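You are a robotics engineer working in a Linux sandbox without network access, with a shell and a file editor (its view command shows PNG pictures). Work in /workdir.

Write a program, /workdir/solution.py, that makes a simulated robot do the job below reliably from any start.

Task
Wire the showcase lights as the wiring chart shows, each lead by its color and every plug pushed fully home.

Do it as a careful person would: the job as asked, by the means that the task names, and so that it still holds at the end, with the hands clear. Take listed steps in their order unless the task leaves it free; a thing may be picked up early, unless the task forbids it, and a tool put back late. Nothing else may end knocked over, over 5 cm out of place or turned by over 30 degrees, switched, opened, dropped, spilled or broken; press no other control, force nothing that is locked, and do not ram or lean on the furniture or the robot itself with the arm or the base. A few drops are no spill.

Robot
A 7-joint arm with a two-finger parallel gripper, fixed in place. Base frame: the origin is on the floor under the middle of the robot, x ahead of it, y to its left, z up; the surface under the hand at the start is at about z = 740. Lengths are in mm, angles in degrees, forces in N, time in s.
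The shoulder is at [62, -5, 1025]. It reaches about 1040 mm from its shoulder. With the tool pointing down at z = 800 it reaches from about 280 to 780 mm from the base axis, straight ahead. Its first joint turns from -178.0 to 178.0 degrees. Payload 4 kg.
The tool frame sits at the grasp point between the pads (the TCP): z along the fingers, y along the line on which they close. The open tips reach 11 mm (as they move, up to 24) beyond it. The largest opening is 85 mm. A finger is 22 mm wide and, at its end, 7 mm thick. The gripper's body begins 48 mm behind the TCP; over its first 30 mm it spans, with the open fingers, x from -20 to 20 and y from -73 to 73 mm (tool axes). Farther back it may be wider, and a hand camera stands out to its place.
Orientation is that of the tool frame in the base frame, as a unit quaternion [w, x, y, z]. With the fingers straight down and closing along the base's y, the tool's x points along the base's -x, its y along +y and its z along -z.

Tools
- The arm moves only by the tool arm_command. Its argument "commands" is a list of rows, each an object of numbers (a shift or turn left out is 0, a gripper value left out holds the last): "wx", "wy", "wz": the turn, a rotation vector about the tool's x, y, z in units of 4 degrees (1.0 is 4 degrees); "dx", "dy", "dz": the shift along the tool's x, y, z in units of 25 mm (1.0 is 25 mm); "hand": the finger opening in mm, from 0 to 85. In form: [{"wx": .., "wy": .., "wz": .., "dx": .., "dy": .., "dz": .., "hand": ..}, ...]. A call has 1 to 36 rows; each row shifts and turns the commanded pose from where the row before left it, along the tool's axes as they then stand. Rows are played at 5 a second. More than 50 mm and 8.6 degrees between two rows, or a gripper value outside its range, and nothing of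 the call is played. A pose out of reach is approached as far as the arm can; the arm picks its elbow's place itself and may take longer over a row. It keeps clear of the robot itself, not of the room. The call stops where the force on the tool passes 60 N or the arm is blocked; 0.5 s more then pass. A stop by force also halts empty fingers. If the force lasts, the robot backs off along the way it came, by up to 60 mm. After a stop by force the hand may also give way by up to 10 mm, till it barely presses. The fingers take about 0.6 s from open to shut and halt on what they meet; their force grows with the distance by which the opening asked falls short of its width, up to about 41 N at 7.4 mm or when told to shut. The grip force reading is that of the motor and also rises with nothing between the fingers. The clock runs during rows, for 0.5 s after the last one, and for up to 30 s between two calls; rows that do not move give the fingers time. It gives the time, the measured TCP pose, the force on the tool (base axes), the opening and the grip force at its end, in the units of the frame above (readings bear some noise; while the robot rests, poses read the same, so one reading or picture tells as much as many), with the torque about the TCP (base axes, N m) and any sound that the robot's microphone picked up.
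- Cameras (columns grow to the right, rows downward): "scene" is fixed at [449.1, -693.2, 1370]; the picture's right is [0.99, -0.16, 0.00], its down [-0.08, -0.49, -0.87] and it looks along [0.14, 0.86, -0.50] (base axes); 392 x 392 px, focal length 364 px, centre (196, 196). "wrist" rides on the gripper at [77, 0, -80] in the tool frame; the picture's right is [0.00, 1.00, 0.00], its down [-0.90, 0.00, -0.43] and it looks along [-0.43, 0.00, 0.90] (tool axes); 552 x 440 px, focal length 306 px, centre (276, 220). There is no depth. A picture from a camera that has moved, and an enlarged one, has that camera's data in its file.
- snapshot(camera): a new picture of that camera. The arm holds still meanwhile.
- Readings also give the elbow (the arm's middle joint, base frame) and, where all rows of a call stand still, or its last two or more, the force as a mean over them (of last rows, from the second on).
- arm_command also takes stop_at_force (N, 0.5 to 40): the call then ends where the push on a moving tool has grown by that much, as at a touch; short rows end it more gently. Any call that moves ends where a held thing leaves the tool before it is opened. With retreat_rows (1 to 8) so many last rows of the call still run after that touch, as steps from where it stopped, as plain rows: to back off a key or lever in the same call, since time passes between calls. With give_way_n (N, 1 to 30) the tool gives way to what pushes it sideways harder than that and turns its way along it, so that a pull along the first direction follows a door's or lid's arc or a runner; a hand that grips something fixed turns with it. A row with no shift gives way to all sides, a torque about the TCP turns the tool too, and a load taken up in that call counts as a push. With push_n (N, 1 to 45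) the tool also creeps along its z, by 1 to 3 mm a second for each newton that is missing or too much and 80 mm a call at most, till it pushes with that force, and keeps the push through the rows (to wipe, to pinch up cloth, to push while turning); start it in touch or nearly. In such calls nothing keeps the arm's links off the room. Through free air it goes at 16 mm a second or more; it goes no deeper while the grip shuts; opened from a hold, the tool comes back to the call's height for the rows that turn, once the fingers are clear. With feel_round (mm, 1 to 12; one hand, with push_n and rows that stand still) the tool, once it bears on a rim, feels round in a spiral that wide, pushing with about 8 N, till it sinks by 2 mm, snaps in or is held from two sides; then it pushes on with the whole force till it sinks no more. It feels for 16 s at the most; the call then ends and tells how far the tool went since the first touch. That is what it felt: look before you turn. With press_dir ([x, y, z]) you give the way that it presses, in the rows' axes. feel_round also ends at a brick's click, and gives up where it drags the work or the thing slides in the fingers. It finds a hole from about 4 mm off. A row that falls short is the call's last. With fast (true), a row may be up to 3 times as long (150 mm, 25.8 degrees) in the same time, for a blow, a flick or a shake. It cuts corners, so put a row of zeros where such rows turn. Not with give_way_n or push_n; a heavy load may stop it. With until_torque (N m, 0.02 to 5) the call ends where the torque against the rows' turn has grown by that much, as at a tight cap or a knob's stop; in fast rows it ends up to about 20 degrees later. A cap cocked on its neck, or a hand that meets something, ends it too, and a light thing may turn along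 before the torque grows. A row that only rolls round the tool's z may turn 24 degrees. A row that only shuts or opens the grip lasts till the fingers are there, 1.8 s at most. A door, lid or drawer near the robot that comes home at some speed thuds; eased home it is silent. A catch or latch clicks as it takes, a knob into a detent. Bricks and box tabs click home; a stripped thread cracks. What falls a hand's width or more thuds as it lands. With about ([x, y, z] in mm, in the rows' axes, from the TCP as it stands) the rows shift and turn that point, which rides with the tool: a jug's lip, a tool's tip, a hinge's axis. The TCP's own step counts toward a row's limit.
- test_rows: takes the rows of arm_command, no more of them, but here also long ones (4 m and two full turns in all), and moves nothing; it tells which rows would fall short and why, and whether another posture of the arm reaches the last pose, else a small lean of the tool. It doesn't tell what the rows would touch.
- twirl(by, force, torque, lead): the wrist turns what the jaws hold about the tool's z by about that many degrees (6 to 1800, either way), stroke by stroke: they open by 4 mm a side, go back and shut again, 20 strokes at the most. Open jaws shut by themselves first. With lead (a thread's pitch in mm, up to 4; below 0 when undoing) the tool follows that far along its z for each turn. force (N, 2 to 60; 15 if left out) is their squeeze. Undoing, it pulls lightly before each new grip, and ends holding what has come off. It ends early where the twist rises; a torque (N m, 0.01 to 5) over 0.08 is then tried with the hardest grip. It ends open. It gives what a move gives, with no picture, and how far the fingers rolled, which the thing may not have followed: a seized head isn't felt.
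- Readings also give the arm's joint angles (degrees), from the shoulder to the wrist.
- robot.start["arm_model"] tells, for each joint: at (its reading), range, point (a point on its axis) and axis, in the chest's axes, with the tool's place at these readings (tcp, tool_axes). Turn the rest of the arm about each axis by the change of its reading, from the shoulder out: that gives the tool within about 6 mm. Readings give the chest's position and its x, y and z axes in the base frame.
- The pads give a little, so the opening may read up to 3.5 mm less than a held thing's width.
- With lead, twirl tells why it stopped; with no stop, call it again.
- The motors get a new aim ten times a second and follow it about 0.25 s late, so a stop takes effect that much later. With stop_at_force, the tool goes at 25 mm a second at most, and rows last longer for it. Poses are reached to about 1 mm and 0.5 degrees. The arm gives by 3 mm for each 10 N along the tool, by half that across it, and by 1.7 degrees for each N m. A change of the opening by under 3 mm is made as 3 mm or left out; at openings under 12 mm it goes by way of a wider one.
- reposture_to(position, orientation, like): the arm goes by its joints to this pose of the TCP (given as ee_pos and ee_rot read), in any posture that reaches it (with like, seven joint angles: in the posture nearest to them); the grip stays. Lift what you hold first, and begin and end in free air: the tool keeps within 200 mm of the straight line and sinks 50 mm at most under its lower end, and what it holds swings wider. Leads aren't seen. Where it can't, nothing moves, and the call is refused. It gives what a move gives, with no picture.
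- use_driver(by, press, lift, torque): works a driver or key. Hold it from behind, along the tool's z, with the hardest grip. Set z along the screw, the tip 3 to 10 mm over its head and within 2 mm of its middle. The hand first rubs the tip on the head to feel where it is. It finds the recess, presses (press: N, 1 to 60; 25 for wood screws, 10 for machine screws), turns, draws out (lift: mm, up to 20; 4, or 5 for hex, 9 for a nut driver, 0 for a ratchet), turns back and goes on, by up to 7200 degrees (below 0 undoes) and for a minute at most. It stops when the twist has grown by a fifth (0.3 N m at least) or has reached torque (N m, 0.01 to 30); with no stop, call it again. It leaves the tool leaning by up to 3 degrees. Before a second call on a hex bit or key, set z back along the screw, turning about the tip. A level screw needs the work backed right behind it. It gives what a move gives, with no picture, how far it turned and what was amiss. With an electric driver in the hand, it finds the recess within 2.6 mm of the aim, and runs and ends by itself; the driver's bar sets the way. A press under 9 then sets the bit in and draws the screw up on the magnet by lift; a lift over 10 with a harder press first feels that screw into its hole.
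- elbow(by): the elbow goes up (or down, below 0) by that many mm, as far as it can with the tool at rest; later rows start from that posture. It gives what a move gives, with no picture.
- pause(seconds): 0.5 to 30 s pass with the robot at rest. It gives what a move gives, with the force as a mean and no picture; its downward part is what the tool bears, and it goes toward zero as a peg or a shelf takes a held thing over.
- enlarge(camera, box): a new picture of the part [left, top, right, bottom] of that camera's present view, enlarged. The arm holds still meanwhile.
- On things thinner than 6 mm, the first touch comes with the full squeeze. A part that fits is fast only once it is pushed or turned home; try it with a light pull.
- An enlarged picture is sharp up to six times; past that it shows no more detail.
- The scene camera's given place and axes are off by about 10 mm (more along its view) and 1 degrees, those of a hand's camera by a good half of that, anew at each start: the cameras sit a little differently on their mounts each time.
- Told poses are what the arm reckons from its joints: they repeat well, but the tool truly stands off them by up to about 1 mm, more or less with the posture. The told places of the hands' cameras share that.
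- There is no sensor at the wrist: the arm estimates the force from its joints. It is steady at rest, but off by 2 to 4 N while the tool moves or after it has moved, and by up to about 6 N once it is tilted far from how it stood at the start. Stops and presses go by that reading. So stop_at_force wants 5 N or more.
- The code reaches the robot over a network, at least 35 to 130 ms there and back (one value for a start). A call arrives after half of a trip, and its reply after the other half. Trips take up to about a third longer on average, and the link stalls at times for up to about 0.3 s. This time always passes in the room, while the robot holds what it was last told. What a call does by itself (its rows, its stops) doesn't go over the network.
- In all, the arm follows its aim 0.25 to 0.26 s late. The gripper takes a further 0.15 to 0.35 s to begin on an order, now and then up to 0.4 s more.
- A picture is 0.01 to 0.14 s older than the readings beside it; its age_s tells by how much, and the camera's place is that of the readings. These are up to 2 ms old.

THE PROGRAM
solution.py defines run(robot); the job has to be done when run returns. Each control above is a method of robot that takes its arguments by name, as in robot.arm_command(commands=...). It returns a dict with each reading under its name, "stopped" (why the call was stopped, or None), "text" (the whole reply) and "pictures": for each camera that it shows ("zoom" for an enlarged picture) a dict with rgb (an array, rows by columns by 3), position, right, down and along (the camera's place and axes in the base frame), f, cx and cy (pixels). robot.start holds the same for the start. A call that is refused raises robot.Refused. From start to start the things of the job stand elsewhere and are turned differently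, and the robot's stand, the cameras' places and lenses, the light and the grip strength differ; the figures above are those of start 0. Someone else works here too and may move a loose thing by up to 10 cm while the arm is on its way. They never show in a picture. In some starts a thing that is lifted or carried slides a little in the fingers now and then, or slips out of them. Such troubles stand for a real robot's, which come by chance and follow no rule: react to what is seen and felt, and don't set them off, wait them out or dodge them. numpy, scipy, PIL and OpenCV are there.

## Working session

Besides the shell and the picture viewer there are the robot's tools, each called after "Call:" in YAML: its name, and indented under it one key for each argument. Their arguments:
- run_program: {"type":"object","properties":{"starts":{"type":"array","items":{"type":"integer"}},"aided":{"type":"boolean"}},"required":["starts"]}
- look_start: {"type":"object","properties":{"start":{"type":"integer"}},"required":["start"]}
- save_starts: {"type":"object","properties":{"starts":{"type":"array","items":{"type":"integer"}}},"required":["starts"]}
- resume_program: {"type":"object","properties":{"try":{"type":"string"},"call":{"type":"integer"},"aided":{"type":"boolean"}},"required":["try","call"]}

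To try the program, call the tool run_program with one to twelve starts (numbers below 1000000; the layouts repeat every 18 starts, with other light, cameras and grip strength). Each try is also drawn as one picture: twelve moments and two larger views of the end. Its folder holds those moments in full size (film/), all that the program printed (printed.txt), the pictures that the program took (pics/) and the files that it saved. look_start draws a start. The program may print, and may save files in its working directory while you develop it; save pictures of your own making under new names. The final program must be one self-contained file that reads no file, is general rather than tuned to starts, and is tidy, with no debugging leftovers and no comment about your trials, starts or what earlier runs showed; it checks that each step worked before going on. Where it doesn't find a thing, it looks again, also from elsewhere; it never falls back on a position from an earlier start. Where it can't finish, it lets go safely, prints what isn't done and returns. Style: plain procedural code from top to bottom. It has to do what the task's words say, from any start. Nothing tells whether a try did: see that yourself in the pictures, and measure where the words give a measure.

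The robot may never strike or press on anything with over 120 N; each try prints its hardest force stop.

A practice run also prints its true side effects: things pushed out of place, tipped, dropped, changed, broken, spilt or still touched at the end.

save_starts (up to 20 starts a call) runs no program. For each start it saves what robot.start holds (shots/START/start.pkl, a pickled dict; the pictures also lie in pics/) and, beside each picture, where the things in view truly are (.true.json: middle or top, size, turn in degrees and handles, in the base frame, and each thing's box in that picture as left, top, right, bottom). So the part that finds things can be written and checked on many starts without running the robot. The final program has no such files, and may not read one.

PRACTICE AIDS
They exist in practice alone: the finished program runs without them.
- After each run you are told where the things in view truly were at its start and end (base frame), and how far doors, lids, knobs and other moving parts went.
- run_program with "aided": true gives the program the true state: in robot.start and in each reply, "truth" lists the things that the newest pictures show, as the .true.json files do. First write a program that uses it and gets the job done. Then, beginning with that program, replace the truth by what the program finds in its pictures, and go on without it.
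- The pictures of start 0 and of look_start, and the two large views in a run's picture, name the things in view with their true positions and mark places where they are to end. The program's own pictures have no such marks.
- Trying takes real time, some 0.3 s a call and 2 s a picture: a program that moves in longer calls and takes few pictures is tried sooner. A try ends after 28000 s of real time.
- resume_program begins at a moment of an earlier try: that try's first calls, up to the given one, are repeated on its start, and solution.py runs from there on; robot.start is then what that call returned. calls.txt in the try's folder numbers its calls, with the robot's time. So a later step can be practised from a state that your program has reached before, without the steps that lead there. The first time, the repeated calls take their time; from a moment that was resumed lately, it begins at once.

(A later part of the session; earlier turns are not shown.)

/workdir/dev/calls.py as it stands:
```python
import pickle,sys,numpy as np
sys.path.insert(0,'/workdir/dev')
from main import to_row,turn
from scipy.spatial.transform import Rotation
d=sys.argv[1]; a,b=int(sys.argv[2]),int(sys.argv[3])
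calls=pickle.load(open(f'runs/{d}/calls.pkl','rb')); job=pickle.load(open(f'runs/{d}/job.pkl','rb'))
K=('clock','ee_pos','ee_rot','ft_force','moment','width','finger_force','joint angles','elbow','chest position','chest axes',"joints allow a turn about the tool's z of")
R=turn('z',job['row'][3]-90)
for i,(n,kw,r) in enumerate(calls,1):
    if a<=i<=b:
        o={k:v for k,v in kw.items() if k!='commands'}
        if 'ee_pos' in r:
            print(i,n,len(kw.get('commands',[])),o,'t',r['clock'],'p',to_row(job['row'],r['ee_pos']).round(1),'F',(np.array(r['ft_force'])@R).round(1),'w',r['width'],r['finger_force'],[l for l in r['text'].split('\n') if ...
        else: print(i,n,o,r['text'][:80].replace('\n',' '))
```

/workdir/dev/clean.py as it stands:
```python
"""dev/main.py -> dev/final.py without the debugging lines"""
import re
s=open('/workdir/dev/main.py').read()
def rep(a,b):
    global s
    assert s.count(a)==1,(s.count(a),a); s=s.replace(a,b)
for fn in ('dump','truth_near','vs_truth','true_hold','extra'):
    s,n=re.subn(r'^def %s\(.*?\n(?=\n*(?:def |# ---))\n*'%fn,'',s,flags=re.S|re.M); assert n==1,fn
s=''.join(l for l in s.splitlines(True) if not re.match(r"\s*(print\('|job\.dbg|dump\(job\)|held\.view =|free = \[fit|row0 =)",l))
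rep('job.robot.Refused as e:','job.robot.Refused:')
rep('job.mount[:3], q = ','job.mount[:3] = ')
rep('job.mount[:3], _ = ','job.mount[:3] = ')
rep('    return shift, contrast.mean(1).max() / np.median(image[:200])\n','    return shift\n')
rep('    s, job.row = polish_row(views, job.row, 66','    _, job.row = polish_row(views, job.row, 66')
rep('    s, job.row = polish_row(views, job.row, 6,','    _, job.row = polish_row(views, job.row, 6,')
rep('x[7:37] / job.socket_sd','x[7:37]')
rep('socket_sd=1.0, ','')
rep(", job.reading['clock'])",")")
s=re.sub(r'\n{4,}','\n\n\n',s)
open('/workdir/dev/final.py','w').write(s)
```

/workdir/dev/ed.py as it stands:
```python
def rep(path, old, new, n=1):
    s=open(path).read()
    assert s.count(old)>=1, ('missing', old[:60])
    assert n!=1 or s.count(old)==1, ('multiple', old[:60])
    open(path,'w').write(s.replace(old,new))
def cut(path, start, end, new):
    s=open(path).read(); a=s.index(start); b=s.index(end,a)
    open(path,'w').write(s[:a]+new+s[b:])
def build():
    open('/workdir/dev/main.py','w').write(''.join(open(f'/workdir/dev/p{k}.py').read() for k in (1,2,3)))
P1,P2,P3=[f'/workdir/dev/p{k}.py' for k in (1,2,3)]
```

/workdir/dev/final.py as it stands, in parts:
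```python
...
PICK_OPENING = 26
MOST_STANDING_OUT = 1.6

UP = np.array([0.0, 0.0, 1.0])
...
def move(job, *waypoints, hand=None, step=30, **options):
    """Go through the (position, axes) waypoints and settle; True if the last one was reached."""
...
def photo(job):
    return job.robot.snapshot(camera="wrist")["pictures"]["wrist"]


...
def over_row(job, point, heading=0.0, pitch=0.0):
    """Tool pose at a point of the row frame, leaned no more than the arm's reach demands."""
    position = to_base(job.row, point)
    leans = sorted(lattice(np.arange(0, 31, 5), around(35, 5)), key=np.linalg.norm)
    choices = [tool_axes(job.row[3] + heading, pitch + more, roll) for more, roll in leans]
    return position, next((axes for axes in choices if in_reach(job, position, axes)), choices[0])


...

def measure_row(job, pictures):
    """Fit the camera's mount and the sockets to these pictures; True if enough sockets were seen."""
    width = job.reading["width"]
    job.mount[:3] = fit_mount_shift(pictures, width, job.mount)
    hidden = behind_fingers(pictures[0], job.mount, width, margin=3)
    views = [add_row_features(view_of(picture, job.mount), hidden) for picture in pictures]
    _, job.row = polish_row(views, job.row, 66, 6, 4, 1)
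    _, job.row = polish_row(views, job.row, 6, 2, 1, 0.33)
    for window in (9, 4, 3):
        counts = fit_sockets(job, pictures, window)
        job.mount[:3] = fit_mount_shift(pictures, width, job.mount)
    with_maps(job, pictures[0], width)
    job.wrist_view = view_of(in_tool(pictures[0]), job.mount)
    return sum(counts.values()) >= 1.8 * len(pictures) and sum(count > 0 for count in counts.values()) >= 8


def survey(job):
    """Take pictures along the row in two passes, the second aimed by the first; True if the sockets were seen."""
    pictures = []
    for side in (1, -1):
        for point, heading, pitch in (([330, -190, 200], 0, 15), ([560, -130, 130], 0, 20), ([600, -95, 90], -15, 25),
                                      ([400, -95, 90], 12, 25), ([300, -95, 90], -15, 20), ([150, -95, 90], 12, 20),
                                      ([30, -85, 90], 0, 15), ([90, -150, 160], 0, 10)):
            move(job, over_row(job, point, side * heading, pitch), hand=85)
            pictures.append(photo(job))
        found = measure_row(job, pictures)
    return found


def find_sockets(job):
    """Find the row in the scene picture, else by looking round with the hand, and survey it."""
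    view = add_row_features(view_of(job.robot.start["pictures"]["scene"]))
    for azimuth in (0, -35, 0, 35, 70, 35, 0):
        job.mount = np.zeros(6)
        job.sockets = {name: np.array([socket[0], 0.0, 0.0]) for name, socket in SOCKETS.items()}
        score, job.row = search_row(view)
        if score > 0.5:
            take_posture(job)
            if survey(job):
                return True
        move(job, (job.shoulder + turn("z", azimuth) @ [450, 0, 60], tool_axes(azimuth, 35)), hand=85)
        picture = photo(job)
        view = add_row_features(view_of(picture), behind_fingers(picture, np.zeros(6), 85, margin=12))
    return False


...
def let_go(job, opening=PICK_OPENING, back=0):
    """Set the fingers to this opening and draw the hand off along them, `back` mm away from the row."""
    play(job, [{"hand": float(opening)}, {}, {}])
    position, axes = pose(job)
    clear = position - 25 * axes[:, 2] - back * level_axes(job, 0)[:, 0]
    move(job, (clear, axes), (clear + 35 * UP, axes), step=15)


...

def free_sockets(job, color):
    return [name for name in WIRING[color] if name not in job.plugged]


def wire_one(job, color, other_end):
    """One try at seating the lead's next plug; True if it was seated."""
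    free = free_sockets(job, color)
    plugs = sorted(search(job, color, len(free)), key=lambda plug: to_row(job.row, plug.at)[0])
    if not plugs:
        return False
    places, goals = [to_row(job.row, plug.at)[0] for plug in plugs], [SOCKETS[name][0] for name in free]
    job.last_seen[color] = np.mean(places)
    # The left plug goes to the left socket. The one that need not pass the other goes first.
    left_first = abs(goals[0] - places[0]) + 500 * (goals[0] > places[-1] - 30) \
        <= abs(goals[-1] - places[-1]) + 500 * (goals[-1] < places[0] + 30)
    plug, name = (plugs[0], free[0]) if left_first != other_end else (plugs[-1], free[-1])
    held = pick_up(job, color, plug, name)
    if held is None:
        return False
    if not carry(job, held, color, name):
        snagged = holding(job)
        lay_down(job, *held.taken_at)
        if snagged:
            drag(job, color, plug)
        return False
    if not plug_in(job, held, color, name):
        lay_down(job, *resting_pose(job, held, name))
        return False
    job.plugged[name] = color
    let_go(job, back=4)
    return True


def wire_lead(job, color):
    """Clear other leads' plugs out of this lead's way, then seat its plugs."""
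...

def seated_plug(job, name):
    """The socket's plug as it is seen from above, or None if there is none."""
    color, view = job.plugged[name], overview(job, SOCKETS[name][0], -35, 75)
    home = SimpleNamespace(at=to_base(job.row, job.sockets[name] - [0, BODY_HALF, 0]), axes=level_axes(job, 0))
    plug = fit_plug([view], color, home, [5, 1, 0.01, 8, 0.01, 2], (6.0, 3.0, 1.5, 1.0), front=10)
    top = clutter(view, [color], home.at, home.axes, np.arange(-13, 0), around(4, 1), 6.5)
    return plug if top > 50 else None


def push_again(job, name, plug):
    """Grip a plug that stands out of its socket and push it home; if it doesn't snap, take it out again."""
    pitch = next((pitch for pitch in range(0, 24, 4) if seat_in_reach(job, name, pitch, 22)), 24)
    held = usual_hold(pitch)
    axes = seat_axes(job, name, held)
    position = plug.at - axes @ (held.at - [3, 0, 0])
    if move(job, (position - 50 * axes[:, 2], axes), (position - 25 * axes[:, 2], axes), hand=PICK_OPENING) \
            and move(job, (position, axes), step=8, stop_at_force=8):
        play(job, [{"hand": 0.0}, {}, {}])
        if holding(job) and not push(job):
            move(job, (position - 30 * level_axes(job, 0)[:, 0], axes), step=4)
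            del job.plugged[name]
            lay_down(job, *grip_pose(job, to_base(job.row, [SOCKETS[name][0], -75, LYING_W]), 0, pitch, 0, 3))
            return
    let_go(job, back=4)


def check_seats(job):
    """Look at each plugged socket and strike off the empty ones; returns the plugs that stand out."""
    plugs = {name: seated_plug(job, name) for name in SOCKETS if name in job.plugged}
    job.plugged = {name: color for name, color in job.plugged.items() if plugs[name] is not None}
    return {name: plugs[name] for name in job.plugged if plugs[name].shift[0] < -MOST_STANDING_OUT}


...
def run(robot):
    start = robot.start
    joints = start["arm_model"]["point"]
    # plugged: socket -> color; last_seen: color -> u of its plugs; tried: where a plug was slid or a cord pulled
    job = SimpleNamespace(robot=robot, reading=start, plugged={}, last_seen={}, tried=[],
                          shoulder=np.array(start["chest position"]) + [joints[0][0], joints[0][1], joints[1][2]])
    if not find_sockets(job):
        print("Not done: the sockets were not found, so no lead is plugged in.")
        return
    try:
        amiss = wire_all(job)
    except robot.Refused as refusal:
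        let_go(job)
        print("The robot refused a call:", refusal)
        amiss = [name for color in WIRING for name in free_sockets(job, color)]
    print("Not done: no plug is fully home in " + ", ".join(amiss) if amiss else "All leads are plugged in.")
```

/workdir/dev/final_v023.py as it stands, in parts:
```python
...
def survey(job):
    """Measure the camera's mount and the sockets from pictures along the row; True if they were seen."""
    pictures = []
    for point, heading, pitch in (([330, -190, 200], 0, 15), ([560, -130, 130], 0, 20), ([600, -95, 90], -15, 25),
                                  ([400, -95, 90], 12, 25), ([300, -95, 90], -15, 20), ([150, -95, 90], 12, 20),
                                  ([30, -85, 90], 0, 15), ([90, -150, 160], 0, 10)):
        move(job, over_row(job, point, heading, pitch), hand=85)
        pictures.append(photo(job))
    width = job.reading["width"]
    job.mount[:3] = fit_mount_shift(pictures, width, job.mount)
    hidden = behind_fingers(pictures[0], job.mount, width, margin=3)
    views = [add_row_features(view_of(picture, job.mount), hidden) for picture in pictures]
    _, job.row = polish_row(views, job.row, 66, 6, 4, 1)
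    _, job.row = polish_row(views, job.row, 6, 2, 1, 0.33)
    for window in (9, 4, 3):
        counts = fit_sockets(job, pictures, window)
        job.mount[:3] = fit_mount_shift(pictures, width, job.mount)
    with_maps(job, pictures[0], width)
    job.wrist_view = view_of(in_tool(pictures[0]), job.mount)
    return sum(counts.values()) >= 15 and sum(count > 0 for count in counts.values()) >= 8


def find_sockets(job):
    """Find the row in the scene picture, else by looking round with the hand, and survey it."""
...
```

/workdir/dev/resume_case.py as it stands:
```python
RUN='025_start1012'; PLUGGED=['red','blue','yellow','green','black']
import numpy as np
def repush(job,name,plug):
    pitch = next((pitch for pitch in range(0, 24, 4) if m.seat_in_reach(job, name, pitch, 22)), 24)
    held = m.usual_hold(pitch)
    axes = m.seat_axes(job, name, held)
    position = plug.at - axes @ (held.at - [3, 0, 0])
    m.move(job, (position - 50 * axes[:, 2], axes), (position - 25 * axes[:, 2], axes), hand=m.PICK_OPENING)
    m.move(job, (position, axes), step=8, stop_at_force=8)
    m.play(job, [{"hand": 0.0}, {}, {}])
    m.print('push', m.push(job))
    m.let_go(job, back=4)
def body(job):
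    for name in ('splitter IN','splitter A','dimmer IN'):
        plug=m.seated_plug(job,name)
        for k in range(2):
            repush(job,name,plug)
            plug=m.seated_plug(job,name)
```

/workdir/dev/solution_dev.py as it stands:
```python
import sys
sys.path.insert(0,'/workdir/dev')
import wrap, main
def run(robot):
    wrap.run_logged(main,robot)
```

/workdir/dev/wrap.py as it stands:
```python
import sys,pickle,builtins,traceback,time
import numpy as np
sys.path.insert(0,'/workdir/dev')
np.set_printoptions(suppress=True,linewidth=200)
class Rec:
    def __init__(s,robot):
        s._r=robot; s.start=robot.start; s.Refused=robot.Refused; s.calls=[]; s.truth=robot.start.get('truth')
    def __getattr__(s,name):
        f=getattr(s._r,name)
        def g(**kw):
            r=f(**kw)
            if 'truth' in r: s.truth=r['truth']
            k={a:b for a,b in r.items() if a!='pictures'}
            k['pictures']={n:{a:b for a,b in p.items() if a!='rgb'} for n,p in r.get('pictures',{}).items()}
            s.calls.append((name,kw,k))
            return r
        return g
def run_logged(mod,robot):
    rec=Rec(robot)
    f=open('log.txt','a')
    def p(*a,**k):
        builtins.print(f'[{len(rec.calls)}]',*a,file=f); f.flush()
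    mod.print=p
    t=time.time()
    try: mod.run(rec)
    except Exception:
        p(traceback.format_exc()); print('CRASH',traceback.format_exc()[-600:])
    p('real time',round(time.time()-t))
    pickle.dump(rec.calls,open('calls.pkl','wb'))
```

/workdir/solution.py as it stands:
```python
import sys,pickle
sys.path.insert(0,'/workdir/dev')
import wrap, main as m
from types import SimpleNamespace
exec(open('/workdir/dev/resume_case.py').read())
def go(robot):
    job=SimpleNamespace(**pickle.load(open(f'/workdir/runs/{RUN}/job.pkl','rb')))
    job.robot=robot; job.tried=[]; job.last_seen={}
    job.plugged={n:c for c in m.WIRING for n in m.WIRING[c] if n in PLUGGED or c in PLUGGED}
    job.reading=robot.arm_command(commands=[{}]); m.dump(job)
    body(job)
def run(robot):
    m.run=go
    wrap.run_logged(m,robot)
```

```bash
cd /workdir && cp dev/final_v023.py solution.py; cut -c1-200 runs/026_start1012/log.txt; python3 dev/calls.py 026_start1012 1 14 | cut -c1-260
```

```text
[3] seated splitter IN [-0.66 -0.15  0.   -0.34 -0.    0.16] 48 0.52 top 117 ('err', [1.1, -0.7, 2.8], 0, 'tilt', 94, 'z', 769.0)
[7] pushed {} [313.6 -18.   20.3] [ -7.5 -23.    8.3] 485.9 ['mean force: [-19.88, -10.03, 7.61]']
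[8] push False
[12] seated splitter IN [-0.54 -0.1   0.   -0.44 -0.    0.45] 48 0.52 top 117 ('err', [1.1, -0.7, 1.8], 0, 'tilt', 94, 'z', 770.0)
[16] pushed {} [313.7 -17.8  20.3] [ -7.6 -23.5   8.2] 500.8 ['mean force: [-20.4, -10.2, 7.73]']
[17] push False
[21] seated splitter IN [-0.21 -0.03  0.   -0.66  0.    1.01] 46 0.5 top 117 ('err', [1.1, -0.7, 1.8], 0, 'tilt', 93, 'z', 770.0)
[23] seated splitter A [ 0.87 -0.21  0.    0.42 -0.    0.46] 27 0.29 top 117 ('err', [0.5, -0.2, -0.2], 0, 'tilt', 88, 'z', 772.0)
[27] pushed {} [357.8 -17.1  19.5] [ -7.8 -22.5   7.1] 517.8 ['mean force: [-20.58, -9.45, 7.99]']
[28] push False
[32] seated splitter A [ 0.62 -0.06  0.   -0.49 -0.    0.05] 33 0.35 top 117 ('err', [0.5, -0.2, 0.8], -1, 'tilt', 91, 'z', 771.0)
[36] pushed {} [357.7 -16.6  20. ] [ -6.6 -23.7   7.4] 532.5 ['mean force: [-19.48, -10.53, 6.92]']
[37] push False
[41] seated splitter A [ 0.48  0.36  0.   -0.49 -0.    0.1 ] 30 0.33 top 117 ('err', [0.5, -0.2, 1.8], 0, 'tilt', 92, 'z', 770.0)
[43] seated dimmer IN [-0.05  0.06  0.   -0.14  0.   -0.12] 42 0.46 top 117 ('err', [0.5, -1.0, 0.6], 0, 'tilt', 91, 'z', 771.0)
[47] pushed {} [109.5 -17.   19.8] [ -2.9 -25.1   9. ] 551.0 ['mean force: [-16.99, -13.79, 7.89]']
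[48] push False
[52] seated dimmer IN [-0.08 -0.07  0.   -0.48  0.    0.28] 38 0.41 top 117 ('err', [0.5, -1.0, 0.6], 0, 'tilt', 91, 'z', 771.0)
[56] pushed {} [109.5 -17.6  20. ] [ -4.4 -24.3   9.9] 565.8 ['mean force: [-17.95, -12.6, 9.21]']
[57] push False
[61] seated dimmer IN [-0.12  0.05  0.   -0.87  0.    0.22] 36 0.39 top 117 ('err', [0.5, -1.0, 0.6], 0, 'tilt', 91, 'z', 771.0)
[61] real time 57
1 arm_command 1 {} t 475.6 p [ 330.4 -151.6  229.7] F [-0.4  0.   0.8] w 84.8 0.0 ['mean force: [-0.36, 0.21, 0.75]']
2 arm_command 9 {} t 478.0 p [313.2 -33.8  74.5] F [-0.9  0.1  0.6] w 84.8 0.2 ['mean force: [-0.22, 0.65, 0.38]']
3 snapshot {'camera': 'wrist'} taken
4 arm_command 4 {} t 479.4 p [314.2 -19.4  45.6] F [-0.4  0.2  0.7] w 26.4 0.0 ['mean force: [0.08, 0.35, 0.19]']
5 arm_command 6 {'stop_at_force': 8} t 481.4 p [314.  -19.3  19.6] F [-0.1  0.8  1.4] w 26.4 0.1 ['mean force: [0.57, 0.46, 1.44]']
6 arm_command 3 {} t 483.0 p [313.4 -19.5  19.6] F [-1.8  0.2  0.5] w 12.8 29.9 ['mean force: [-0.18, 0.81, 0.88]']
7 arm_command 12 {'push_n': 24, 'press_dir': [-0.9999740767111678, -0.006364034084779807, -0.0033682303685842042]} t 485.9 p [313.6 -18.   20.3] F [ -7.5 -23.    8.3] w 13.2 30.0 ['mean force: [-19.88, -10.03, 7.61]']
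8 arm_command 6 {'push_n': 1, 'press_dir': [-0.9999740767111678, -0.006364034084779807, -0.0033682303685842042]} t 487.7 p [313.5 -18.8  20. ] F [-4.  -2.3  1.7] w 12.8 30.1 ['mean force: [-6.08, -0.43, 1.97]']
9 arm_command 3 {} t 489.1 p [314.9 -18.3  19.8] F [ 1.6 -0.6  0.1] w 26.0 0.1 ['mean force: [-0.53, -0.69, 0.4]']
10 arm_command 7 {} t 491.0 p [313.7 -22.6  80.4] F [ 1.   0.6 -0.4] w 26.0 0.1 ['mean force: [0.93, -0.37, -0.04]']
11 arm_command 3 {} t 492.7 p [314.3 -35.   74.9] F [ 0.7  1.  -0.3] w 85.2 0.1 ['mean force: [1.04, 0.36, -0.12]']
12 snapshot {'camera': 'wrist'} taken
13 arm_command 4 {} t 494.2 p [313.8 -19.3  45. ] F [ 0.6 -0.3  0.5] w 26.4 0.1 ['mean force: [0.52, -0.65, 0.03]']
14 arm_command 6 {'stop_at_force': 8} t 496.1 p [314.4 -18.5  19.8] F [0.1 0.6 0.8] w 26.4 0.0 ['mean force: [0.36, 0.44, 0.86]']
```

```bash
cd /workdir && python3 - <<'E'
import sys; sys.path.insert(0,'dev')
from ed import *
rep(P2,'''def measure_row(job, pictures):
    """Fit the camera's mount and the sockets to these pictures; True if enough sockets were seen."""
''','''def survey(job):
    """Measure the camera's mount and the sockets from pictures along the row; True if they were seen."""
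    pictures = []
    for point, heading, pitch in (([330, -190, 200], 0, 15), ([560, -130, 130], 0, 20), ([600, -95, 90], -15, 25),
                                  ([400, -95, 90], 12, 25), ([300, -95, 90], -15, 20), ([150, -95, 90], 12, 20),
                                  ([30, -85, 90], 0, 15), ([90, -150, 160], 0, 10)):
        move(job, over_row(job, point, heading, pitch), hand=85)
        pictures.append(photo(job))
''')
cut(P2,'    return sum(counts.values()) >= 1.8','def find_sockets','''    return sum(counts.values()) >= 15 and sum(count > 0 for count in counts.values()) >= 8


''')
rep(P1,'MOST_STANDING_OUT = 1.6\n','''# How far a seated plug may be seen to stand out: of its socket, and of where it was seen after it snapped in.
MOST_STANDING_OUT, MOST_DRAWN_OUT = 3.0, 1.5
''')
rep(P3,'''    job.plugged[name] = color
    let_go(job, back=4)
    return True
''','''    job.plugged[name] = color
    let_go(job, back=4)
    seated = seated_plug(job, name)
    job.depths[name] = 0.0 if seated is None else seated.shift[0]
    return True
''')
rep(P3,'''    return {name: plugs[name] for name in job.plugged if plugs[name].shift[0] < -MOST_STANDING_OUT}
''','''    print('drift', [round(plugs[n].shift[0] - job.depths[n], 2) for n in job.plugged])
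    return {name: plugs[name] for name in job.plugged
            if plugs[name].shift[0] < max(job.depths[name] - MOST_DRAWN_OUT, -MOST_STANDING_OUT)}
''')
rep(P3,'''    # plugged: socket -> color; last_seen: color -> u of its plugs; tried: where a plug was slid or a cord pulled
    job = SimpleNamespace(robot=robot, reading=start, socket_sd=1.0, plugged={}, last_seen={}, tried=[],
''','''    # plugged: socket -> color; depths: socket -> how deep its plug was seen to sit after it snapped in;
    # last_seen: color -> u of its plugs; tried: where a plug was slid or a cord pulled
    job = SimpleNamespace(robot=robot, reading=start, socket_sd=1.0, plugged={}, depths={}, last_seen={}, tried=[],
''')
build()
E
python3 dev/clean.py; diff dev/final.py dev/final_v023.py; cp dev/solution_dev.py solution.py
```

```text
46,47c46
< # How far a seated plug may be seen to stand out: of its socket, and of where it was seen after it snapped in.
< MOST_STANDING_OUT, MOST_DRAWN_OUT = 3.0, 1.5
---
> MOST_STANDING_OUT = 1.2
1024,1025d1022
<     seated = seated_plug(job, name)
<     job.depths[name] = 0.0 if seated is None else seated.shift[0]
1073,1074c1070
<     return {name: plugs[name] for name in job.plugged
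<             if plugs[name].shift[0] < max(job.depths[name] - MOST_DRAWN_OUT, -MOST_STANDING_OUT)}
---
>     return {name: plugs[name] for name in job.plugged if plugs[name].shift[0] < -MOST_STANDING_OUT}
1097,1099c1093,1094
<     # plugged: socket -> color; depths: socket -> how deep its plug was seen to sit after it snapped in;
<     # last_seen: color -> u of its plugs; tried: where a plug was slid or a cord pulled
<     job = SimpleNamespace(robot=robot, reading=start, plugged={}, depths={}, last_seen={}, tried=[],
---
>     # plugged: socket -> color; last_seen: color -> u of its plugs; tried: where a plug was slid or a cord pulled
>     job = SimpleNamespace(robot=robot, reading=start, plugged={}, last_seen={}, tried=[],
```

Call:
run_program:
  starts: [1011,1012,212,1013,1014,1016,1017,1018]
  aided: true

```text
start 1011: the program ran to its end; ended at 386 s after 202 calls; force stops 0; side effects: none; picture: runs/027_start1011/film.png
truly, at the start (base frame, mm): red lead middle [290.0, 202.0, 744.0]; red plug middle [341.0, 293.0, 746.0], turned -48.0 degrees; red plug middle [385.0, 245.0, 746.0], turned -48.0 degrees; blue lead middle [410.0, 191.0, 744.0]; blue plug middle [438.0, 291.0, 746.0], turned -33.0 degrees; blue plug middle [491.0, 256.0, 746.0], turned -33.0 degrees; yellow lead middle [463.0, 99.0, 744.0]; yellow plug middle [559.0, 141.0, 746.0], turned -84.0 degrees; yellow plug middle [566.0, 78.0, 746.0], turned -84.0 degrees; green lead middle [514.0, -74.0, 743.0]; green plug middle [602.0, -19.0, 746.0], turned -76.0 degrees; green plug middle [618.0, -81.0, 746.0], turned -76.0 degrees; sensor lead middle [207.0, 349.0, 743.0]; black plug middle [336.0, 357.0, 746.0], turned -46.0 degrees; wiring chart middle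 [609.0, 536.0, 873.0], turned -39.0 degrees
truly, at the end (base frame, mm): red lead middle [318.0, 363.0, 757.0]; red plug middle [345.0, 472.0, 771.0], turned -45.0 degrees; red plug middle [423.0, 394.0, 771.0], turned -45.0 degrees; blue lead middle [462.0, 219.0, 756.0]; blue plug middle [493.0, 324.0, 771.0], turned -45.0 degrees; blue plug middle [567.0, 250.0, 771.0], turned -45.0 degrees; yellow lead middle [607.0, 88.0, 757.0]; yellow plug middle [598.0, 219.0, 771.0], turned -45.0 degrees; yellow plug middle [737.0, 80.0, 771.0], turned -45.0 degrees; green lead middle [679.0, 22.0, 760.0]; green plug middle [660.0, 157.0, 771.0], turned -45.0 degrees; green plug middle [812.0, 5.0, 771.0], turned -45.0 degrees; sensor lead middle [289.0, 353.0, 750.0]; black plug middle [460.0, 361.0, 771.0], turned -45.0 degrees; wiring chart middle [609.0, 536.0, 873.0], turned -39.0 degrees

start 1012: the program ran to its end; ended at 509 s after 270 calls; force stops 0; side effects: none; picture: runs/027_start1012/film.png
truly, at the start (base frame, mm): red lead middle [427.0, 204.0, 744.0]; red plug middle [491.0, 286.0, 746.0], turned -56.0 degrees; red plug middle [527.0, 233.0, 746.0], turned -56.0 degrees; blue lead middle [454.0, 69.0, 744.0]; blue plug middle [517.0, 152.0, 746.0], turned -55.0 degrees; blue plug middle [553.0, 100.0, 747.0], turned -55.0 degrees; yellow lead middle [563.0, 87.0, 743.0]; yellow plug middle [613.0, 181.0, 746.0], turned -77.0 degrees; yellow plug middle [627.0, 119.0, 746.0], turned -77.0 degrees; green lead middle [733.0, -176.0, 744.0]; green plug middle [716.0, -74.0, 746.0], turned -8.0 degrees; green plug middle [779.0, -83.0, 746.0], turned -8.0 degrees; sensor lead middle [291.0, 290.0, 743.0]; black plug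 middle [424.0, 322.0, 746.0], turned -45.0 degrees
truly, at the end (base frame, mm): red lead middle [388.0, 292.0, 758.0]; red plug middle [416.0, 401.0, 771.0], turned -45.0 degrees; red plug middle [493.0, 324.0, 771.0], turned -45.0 degrees; blue lead middle [533.0, 148.0, 757.0]; blue plug middle [564.0, 253.0, 771.0], turned -45.0 degrees; blue plug middle [638.0, 179.0, 771.0], turned -45.0 degrees; yellow lead middle [696.0, 15.0, 757.0]; yellow plug middle [669.0, 148.0, 771.0], turned -45.0 degrees; yellow plug middle [808.0, 9.0, 771.0], turned -45.0 degrees; green lead middle [749.0, -48.0, 759.0]; green plug middle [731.0, 86.0, 771.0], turned -45.0 degrees; green plug middle [882.0, -65.0, 771.0], turned -45.0 degrees; sensor lead middle [359.0, 283.0, 750.0]; black plug middle [530.0, 290.0, 771.0], turned -45.0 degrees

start 212: the program ran to its end; ended at 424 s after 224 calls; force stops 0; side effects: none; picture: runs/027_start212/film.png
truly, at the start (base frame, mm): red lead middle [408.0, 247.0, 744.0]; red plug middle [485.0, 318.0, 746.0], turned -65.0 degrees; red plug middle [512.0, 260.0, 746.0], turned -65.0 degrees; blue lead middle [468.0, 89.0, 744.0]; blue plug middle [549.0, 154.0, 746.0], turned -69.0 degrees; blue plug middle [572.0, 95.0, 746.0], turned -69.0 degrees; yellow lead middle [557.0, -47.0, 744.0]; yellow plug middle [607.0, 45.0, 746.0], turned -46.0 degrees; yellow plug middle [651.0, -1.0, 746.0], turned -46.0 degrees; green lead middle [664.0, -12.0, 744.0]; green plug middle [749.0, 48.0, 746.0], turned -73.0 degrees; green plug middle [768.0, -14.0, 746.0], turned -73.0 degrees; sensor lead middle [288.0, 296.0, 743.0]; black plug middle [410.0, 343.0, 746.0], turned -44.0 degrees
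truly, at the end (base frame, mm): red lead middle [389.0, 292.0, 757.0]; red plug middle [416.0, 401.0, 771.0], turned -45.0 degrees; red plug middle [493.0, 324.0, 771.0], turned -45.0 degrees; blue lead middle [532.0, 148.0, 757.0]; blue plug middle [564.0, 253.0, 771.0], turned -45.0 degrees; blue plug middle [638.0, 179.0, 771.0], turned -45.0 degrees; yellow lead middle [680.0, 16.0, 756.0]; yellow plug middle [669.0, 148.0, 771.0], turned -44.0 degrees; yellow plug middle [808.0, 9.0, 771.0], turned -45.0 degrees; green lead middle [747.0, -42.0, 757.0]; green plug middle [731.0, 86.0, 771.0], turned -45.0 degrees; green plug middle [882.0, -65.0, 771.0], turned -45.0 degrees; sensor lead middle [359.0, 283.0, 749.0]; black plug middle [530.0, 290.0, 771.0], turned -45.0 degrees; wiring chart middle [742.0, 376.0, 873.0], turned -40.0 degrees

start 1013: the program ran to its end; ended at 410 s after 215 calls; force stops 0; side effects: none; picture: runs/027_start1013/film.png
truly, at the start (base frame, mm): red lead middle [341.0, -113.0, 744.0]; red plug middle [445.0, -127.0, 746.0], turned -115.0 degrees; red plug middle [418.0, -185.0, 746.0], turned -115.0 degrees; blue lead middle [307.0, -284.0, 745.0]; blue plug middle [405.0, -247.0, 746.0], turned -87.0 degrees; blue plug middle [408.0, -312.0, 746.0], turned -87.0 degrees; yellow lead middle [338.0, -347.0, 744.0]; yellow plug middle [439.0, -369.0, 746.0], turned -120.0 degrees; yellow plug middle [408.0, -425.0, 746.0], turned -120.0 degrees; green lead middle [322.0, -552.0, 744.0]; green plug middle [401.0, -484.0, 746.0], turned -67.0 degrees; green plug middle [426.0, -544.0, 746.0], turned -67.0 degrees; sensor lead middle [346.0, 56.0, 743.0]; black plug middle [447.0, -3.0, 746.0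], turned -82.0 degrees
truly, at the end (base frame, mm): red lead middle [431.0, -18.0, 758.0]; red plug middle [528.0, 40.0, 771.0], turned -90.0 degrees; red plug middle [528.0, -70.0, 771.0], turned -90.0 degrees; blue lead middle [431.0, -221.0, 757.0]; blue plug middle [528.0, -170.0, 771.0], turned -90.0 degrees; blue plug middle [528.0, -274.0, 771.0], turned -90.0 degrees; yellow lead middle [442.0, -417.0, 756.0]; yellow plug middle [528.0, -318.0, 771.0], turned -90.0 degrees; yellow plug middle [528.0, -515.0, 771.0], turned -90.0 degrees; green lead middle [446.0, -513.0, 760.0]; green plug middle [528.0, -406.0, 771.0], turned -90.0 degrees; green plug middle [528.0, -620.0, 771.0], turned -90.0 degrees; sensor lead middle [404.0, -5.0, 750.0]; black plug middle [530.0, -120.0, 771.0], turned -90.0 degrees; wiring chart middle [759.0, -206.0, 873.0], turned -110.0 degrees

start 1014: the program ran to its end; ended at 438 s after 227 calls; force stops 0; side effects: none; picture: runs/027_start1014/film.png
truly, at the start (base frame, mm): red lead middle [487.0, 236.0, 743.0]; red plug middle [511.0, 315.0, 746.0], turned -11.0 degrees; red plug middle [574.0, 303.0, 746.0], turned -11.0 degrees; blue lead middle [480.0, 88.0, 744.0]; blue plug middle [487.0, 192.0, 746.0], turned -22.0 degrees; blue plug middle [546.0, 168.0, 746.0], turned -22.0 degrees; yellow lead middle [603.0, 107.0, 744.0]; yellow plug middle [603.0, 211.0, 746.0], turned -17.0 degrees; yellow plug middle [664.0, 192.0, 746.0], turned -17.0 degrees; green lead middle [625.0, -106.0, 744.0]; green plug middle [650.0, -6.0, 746.0], turned -32.0 degrees; green plug middle [704.0, -40.0, 746.0], turned -32.0 degrees; sensor lead middle [283.0, 353.0, 743.0]; black plug middle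 [415.0, 367.0, 746.0], turned -48.0 degrees
truly, at the end (base frame, mm): red lead middle [373.0, 391.0, 757.0]; red plug middle [416.0, 472.0, 771.0], turned -45.0 degrees; red plug middle [493.0, 394.0, 771.0], turned -45.0 degrees; blue lead middle [533.0, 218.0, 757.0]; blue plug middle [564.0, 324.0, 771.0], turned -45.0 degrees; blue plug middle [638.0, 250.0, 771.0], turned -45.0 degrees; yellow lead middle [678.0, 88.0, 757.0]; yellow plug middle [669.0, 219.0, 771.0], turned -45.0 degrees; yellow plug middle [808.0, 80.0, 771.0], turned -45.0 degrees; green lead middle [748.0, 23.0, 761.0]; green plug middle [731.0, 157.0, 771.0], turned -45.0 degrees; green plug middle [882.0, 5.0, 771.0], turned -45.0 degrees; sensor lead middle [361.0, 352.0, 749.0]; black plug middle [530.0, 361.0, 771.0], turned -45.0 degrees; wiring chart middle [702.0, 519.0, 873.0], turned -39.0 degrees

start 1016: the program ran to its end; ended at 416 s after 210 calls; force stops 0; side effects: none; picture: runs/027_start1016/film.png
truly, at the start (base frame, mm): red lead middle [471.0, 109.0, 744.0]; red plug middle [513.0, 205.0, 746.0], turned -42.0 degrees; red plug middle [561.0, 162.0, 746.0], turned -42.0 degrees; blue lead middle [565.0, -11.0, 744.0]; blue plug middle [597.0, 88.0, 746.0], turned -36.0 degrees; blue plug middle [649.0, 51.0, 746.0], turned -36.0 degrees; yellow lead middle [627.0, -77.0, 744.0]; yellow plug middle [696.0, 1.0, 746.0], turned -60.0 degrees; yellow plug middle [728.0, -54.0, 746.0], turned -59.0 degrees; green lead middle [594.0, -186.0, 742.0]; green plug middle [685.0, -137.0, 746.0], turned -79.0 degrees; green plug middle [697.0, -200.0, 746.0], turned -79.0 degrees; sensor lead middle [306.0, 244.0, 743.0]; black plug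 middle [430.0, 254.0, 746.0], turned -50.0 degrees
truly, at the end (base frame, mm): red lead middle [425.0, 256.0, 757.0]; red plug middle [451.0, 366.0, 771.0], turned -45.0 degrees; red plug middle [529.0, 288.0, 771.0], turned -45.0 degrees; blue lead middle [568.0, 112.0, 757.0]; blue plug middle [599.0, 218.0, 771.0], turned -45.0 degrees; blue plug middle [673.0, 144.0, 771.0], turned -45.0 degrees; yellow lead middle [714.0, -18.0, 756.0]; yellow plug middle [704.0, 113.0, 771.0], turned -45.0 degrees; yellow plug middle [843.0, -27.0, 770.0], turned -45.0 degrees; green lead middle [784.0, -83.0, 759.0]; green plug middle [766.0, 51.0, 771.0], turned -45.0 degrees; green plug middle [918.0, -101.0, 771.0], turned -45.0 degrees; sensor lead middle [396.0, 247.0, 750.0]; black plug middle [566.0, 254.0, 771.0], turned -45.0 degrees

start 1017: the program ran to its end; ended at 432 s after 228 calls; force stops 0; side effects: none; picture: runs/027_start1017/film.png
truly, at the start (base frame, mm): red lead middle [286.0, 393.0, 744.0]; red plug middle [216.0, 471.0, 746.0], turned 24.0 degrees; red plug middle [274.0, 497.0, 746.0], turned 24.0 degrees; blue lead middle [301.0, 257.0, 743.0]; blue plug middle [237.0, 340.0, 746.0], turned 20.0 degrees; blue plug middle [297.0, 362.0, 746.0], turned 20.0 degrees; yellow lead middle [400.0, 374.0, 744.0]; yellow plug middle [422.0, 476.0, 746.0], turned -30.0 degrees; yellow plug middle [477.0, 444.0, 746.0], turned -30.0 degrees; green lead middle [589.0, 346.0, 744.0]; green plug middle [624.0, 444.0, 746.0], turned -38.0 degrees; green plug middle [675.0, 405.0, 746.0], turned -38.0 degrees; sensor lead middle [51.0, 362.0, 743.0]; black plug middle [125.0, 479.0, 746.0], turned -5.0 degrees
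truly, at the end (base frame, mm): red lead middle [118.0, 431.0, 758.0]; red plug middle [60.0, 528.0, 771.0], turned 0.0 degrees; red plug middle [170.0, 528.0, 771.0], turned 0.0 degrees; blue lead middle [322.0, 431.0, 757.0]; blue plug middle [270.0, 527.0, 770.0], turned 0.0 degrees; blue plug middle [374.0, 528.0, 771.0], turned 0.0 degrees; yellow lead middle [517.0, 442.0, 757.0]; yellow plug middle [418.0, 528.0, 771.0], turned 0.0 degrees; yellow plug middle [615.0, 527.0, 771.0], turned 0.0 degrees; green lead middle [614.0, 447.0, 756.0]; green plug middle [506.0, 528.0, 771.0], turned 0.0 degrees; green plug middle [720.0, 527.0, 771.0], turned 0.0 degrees; sensor lead middle [104.0, 404.0, 750.0]; black plug middle [220.0, 530.0, 771.0], turned 0.0 degrees; wiring chart middle [298.0, 756.0, 873.0], turned 3.0 degrees

start 1018: the program ran to its end; ended at 413 s after 215 calls; force stops 0; side effects: none; picture: runs/027_start1018/film.png
truly, at the start (base frame, mm): red lead middle [503.0, 180.0, 744.0]; red plug middle [508.0, 285.0, 746.0], turned -20.0 degrees; red plug middle [568.0, 262.0, 746.0], turned -20.0 degrees; blue lead middle [526.0, 84.0, 744.0]; blue plug middle [568.0, 180.0, 746.0], turned -41.0 degrees; blue plug middle [615.0, 137.0, 746.0], turned -42.0 degrees; yellow lead middle [659.0, 58.0, 744.0]; yellow plug middle [697.0, 155.0, 746.0], turned -39.0 degrees; yellow plug middle [747.0, 114.0, 746.0], turned -39.0 degrees; green lead middle [624.0, -107.0, 743.0]; green plug middle [709.0, -47.0, 746.0], turned -73.0 degrees; green plug middle [728.0, -108.0, 746.0], turned -72.0 degrees; sensor lead middle [330.0, 309.0, 743.0]; black plug middle [468.0, 314.0, 746.0], turned -42.0 degrees
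truly, at the end (base frame, mm): red lead middle [424.0, 327.0, 757.0]; red plug middle [451.0, 437.0, 770.0], turned -45.0 degrees; red plug middle [529.0, 359.0, 771.0], turned -45.0 degrees; blue lead middle [568.0, 183.0, 757.0]; blue plug middle [599.0, 288.0, 771.0], turned -45.0 degrees; blue plug middle [673.0, 215.0, 771.0], turned -45.0 degrees; yellow lead middle [714.0, 53.0, 757.0]; yellow plug middle [704.0, 184.0, 771.0], turned -45.0 degrees; yellow plug middle [843.0, 44.0, 771.0], turned -45.0 degrees; green lead middle [784.0, -13.0, 760.0]; green plug middle [766.0, 121.0, 771.0], turned -45.0 degrees; green plug middle [918.0, -30.0, 771.0], turned -45.0 degrees; sensor lead middle [394.0, 319.0, 750.0]; black plug middle [565.0, 325.0, 771.0], turned -45.0 degrees; wiring chart middle [769.0, 443.0, 873.0], turned -56.0 degrees
```

```bash
cd /workdir && cp dev/final_v023.py solution.py; grep -h "drift\|amiss\|pulled" runs/027_*/log.txt | sed 's/np.float64//g; s/[()]//g' | cut -c1-160; python3 dev/sm.py 027 | grep -v "seated\|drift\|amiss" | cut -c1-190
```

```text
[200] drift [0.72, -0.63, -0.34, -0.11, -0.33, -0.28, 0.1, 0.03, -0.12]
[200] amiss []
[268] drift [0.15, -0.15, 0.11, -0.0, -0.28, 0.01, -0.09, -0.04, -0.67]
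[268] amiss []
[213] drift [-0.41, 0.14, -0.35, -0.14, 0.56, 0.49, -0.4, 0.14, -0.22]
[213] amiss []
[225] drift [-0.5, 0.19, 0.34, -0.31, -0.45, 0.15, -0.34, 0.33, 0.55]
[225] amiss []
[208] drift [-0.05, -0.14, 0.3, -0.14, 0.41, -0.15, 0.16, -0.21, -0.06]
[208] amiss []
[226] drift [-0.22, -0.01, -0.24, -0.27, 0.4, -0.27, -0.07, -0.47, -0.09]
[226] amiss []
[213] drift [0.16, 0.09, -0.16, -0.01, 0.12, -0.15, 0.23, -0.03, -0.16]
[213] amiss []
[222] drift [0.3, 0.31, -0.3, -0.24, 0.16, -0.04, -0.37, 0.25, 0.23]
[222] amiss []
# runs/027_start212
[27] hover red [107.  -23.7 -25.8] -20 lean 0 0 share 0.88 covered False crowded False fits False ('err', [1.9, 0.9, 1.3], 0, 'tilt', 90, 'z', 746.0)
[27] slide red [107. -24. -26.] [107. -34. -26.]
[29] on plug [-0.4  0.3  4.5] [-0.2, -0.1, 0.2] stopped in row 7: the force on the tool changed by as much as was asked; the commanded pose now lies on the row's line, as far along as the to
[30] slid [106.7 -28.8   4.3] [2.5, 3.1, 7.3] []
[123] park green for yellow [544. -56.] -30 riding False gap 5 cost 72.0 (array([508., -68.]), -21)
# runs/027_start1011
# runs/027_start1012
[59] park yellow for blue [296. -28.] -30 riding False gap 12 cost 31.0 (array([272., -28.]), -24)
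[86] hover blue [ 311.  -129.7  -25.8] -11 lean 0 0 share 0.69 covered True crowded True fits True ('err', [1.3, -1.2, -0.1], -1, 'tilt', 90, 'z', 746.0)
[88] drag blue 632 [ 320. -108.  -29.] 157 [ 434. -123.  -29.] -74
[106] hover blue [ 307.6 -141.2  -25.8] 159 lean 0 0 share 0.4 covered True crowded False fits True ('err', [10.0, 1.9, -0.1], 169, 'tilt', 90, 'z', 746.0)
[108] drag blue 90 [ 297. -209.  -29.] -8 [ 221. -266.  -29.] -30
[169] park green for yellow [ 548. -137.] 40 riding False gap 15 cost 49.0 (array([ 572., -149.]), 34)
# runs/027_start1013
[114] park green for yellow [ 525. -140.] 20 riding False gap 2 cost 62.0 (array([ 549., -164.]), 14)
# runs/027_start1014
[59] park yellow for blue [317. -66.] 30 riding False gap 3 cost 62.0 (array([269., -54.]), 42)
[112] hover black [ 74.7 -89.9 -25.8] -4 lean 0 0 share 0.57 covered True crowded True fits True ('err', [0.4, -0.4, 0.3], 0, 'tilt', 90, 'z', 746.0)
[114] drag black 32 [  72. -122.  -29.] -2 [  70. -177.  -29.] 2
# runs/027_start1016
[183] carried -2.31 40 0.74 free [ 0.4 -1.4 -0. ] 13.2 ('true centre', [0.0, 0.4, 24.9], 'tilt', 90, 'dyaw', -9)
# runs/027_start1017
[23] park blue for red [ 238. -179.] 20 riding True gap 142 cost 89.0 (array([ 286., -107.]), 8)
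[127] park green for yellow [566. -96.] -40 riding False gap 18 cost 69.0 (array([506., -84.]), -25)
[201] carried -1.23 25 0.54 free [-6.1  6.4  2.4] 12.7 ('true centre', [-2.3, -0.2, 23.2], 'tilt', 90, 'dyaw', 0)
# runs/027_start1018
[23] park black for red [ 99. -89.] 0 riding False gap 6 cost 39.0 (array([ 63., -89.]), 9)
```

```bash
cd /workdir && python3 - <<'E'
import sys; sys.path.insert(0,'dev')
from ed import *
s=open(P3).read()
a=s.index('def seated_plug'); b=s.index('def push_again')
fn=s[a:b]; s=s[:a]+s[b:]
s=s.replace('def free_sockets(job, color):',fn+'def free_sockets(job, color):')
open(P3,'w').write(s)
build()
E
python3 dev/clean.py && cp dev/final.py dev/final_v028.py && cp dev/final.py solution.py && python3 -m pyflakes solution.py 2>&1 | head; python3 -c "import ast;ast.parse(open('solution.py').read())"; grep -n "print(\|open(\|pickle\|truth" solution.py; awk 'length>122' solution.py | wc -l; diff dev/final_v023.py solution.py
```

```text
python3.13: No module named pyflakes
1102:        print("Not done: the sockets were not found, so no lead is plugged in.")
1108:        print("The robot refused a call:", refusal)
1110:    print("Not done: no plug is fully home in " + ", ".join(amiss) if amiss else "All leads are plugged in.")
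0
46c46,47
< MOST_STANDING_OUT = 1.2
---
> # How far a seated plug may be seen to stand out: of its socket, and of where it was seen after it snapped in.
> MOST_STANDING_OUT, MOST_DRAWN_OUT = 3.0, 1.5
992a994,1002
> def seated_plug(job, name):
>     """The socket's plug as it is seen from above, or None if there is none."""
>     color, view = job.plugged[name], overview(job, SOCKETS[name][0], -35, 75)
>     home = SimpleNamespace(at=to_base(job.row, job.sockets[name] - [0, BODY_HALF, 0]), axes=level_axes(job, 0))
>     plug = fit_plug([view], color, home, [5, 1, 0.01, 8, 0.01, 2], (6.0, 3.0, 1.5, 1.0), front=10)
>     top = clutter(view, [color], home.at, home.axes, np.arange(-13, 0), around(4, 1), 6.5)
>     return plug if top > 50 else None
> 
> 
1022a1033,1034
>     seated = seated_plug(job, name)
>     job.depths[name] = 0.0 if seated is None else seated.shift[0]
1040,1048d1051
< def seated_plug(job, name):
<     """The socket's plug as it is seen from above, or None if there is none."""
<     color, view = job.plugged[name], overview(job, SOCKETS[name][0], -35, 75)
<     home = SimpleNamespace(at=to_base(job.row, job.sockets[name] - [0, BODY_HALF, 0]), axes=level_axes(job, 0))
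<     plug = fit_plug([view], color, home, [5, 1, 0.01, 8, 0.01, 2], (6.0, 3.0, 1.5, 1.0), front=10)
<     top = clutter(view, [color], home.at, home.axes, np.arange(-13, 0), around(4, 1), 6.5)
<     return plug if top > 50 else None
< 
< 
1070c1073,1074
<     return {name: plugs[name] for name in job.plugged if plugs[name].shift[0] < -MOST_STANDING_OUT}
---
>     return {name: plugs[name] for name in job.plugged
>             if plugs[name].shift[0] < max(job.depths[name] - MOST_DRAWN_OUT, -MOST_STANDING_OUT)}
1093,1094c1097,1099
<     # plugged: socket -> color; last_seen: color -> u of its plugs; tried: where a plug was slid or a cord pulled
<     job = SimpleNamespace(robot=robot, reading=start, plugged={}, last_seen={}, tried=[],
---
>     # plugged: socket -> color; depths: socket -> how deep its plug was seen to sit after it snapped in;
>     # last_seen: color -> u of its plugs; tried: where a plug was slid or a cord pulled
>     job = SimpleNamespace(robot=robot, reading=start, plugged={}, depths={}, last_seen={}, tried=[],
```

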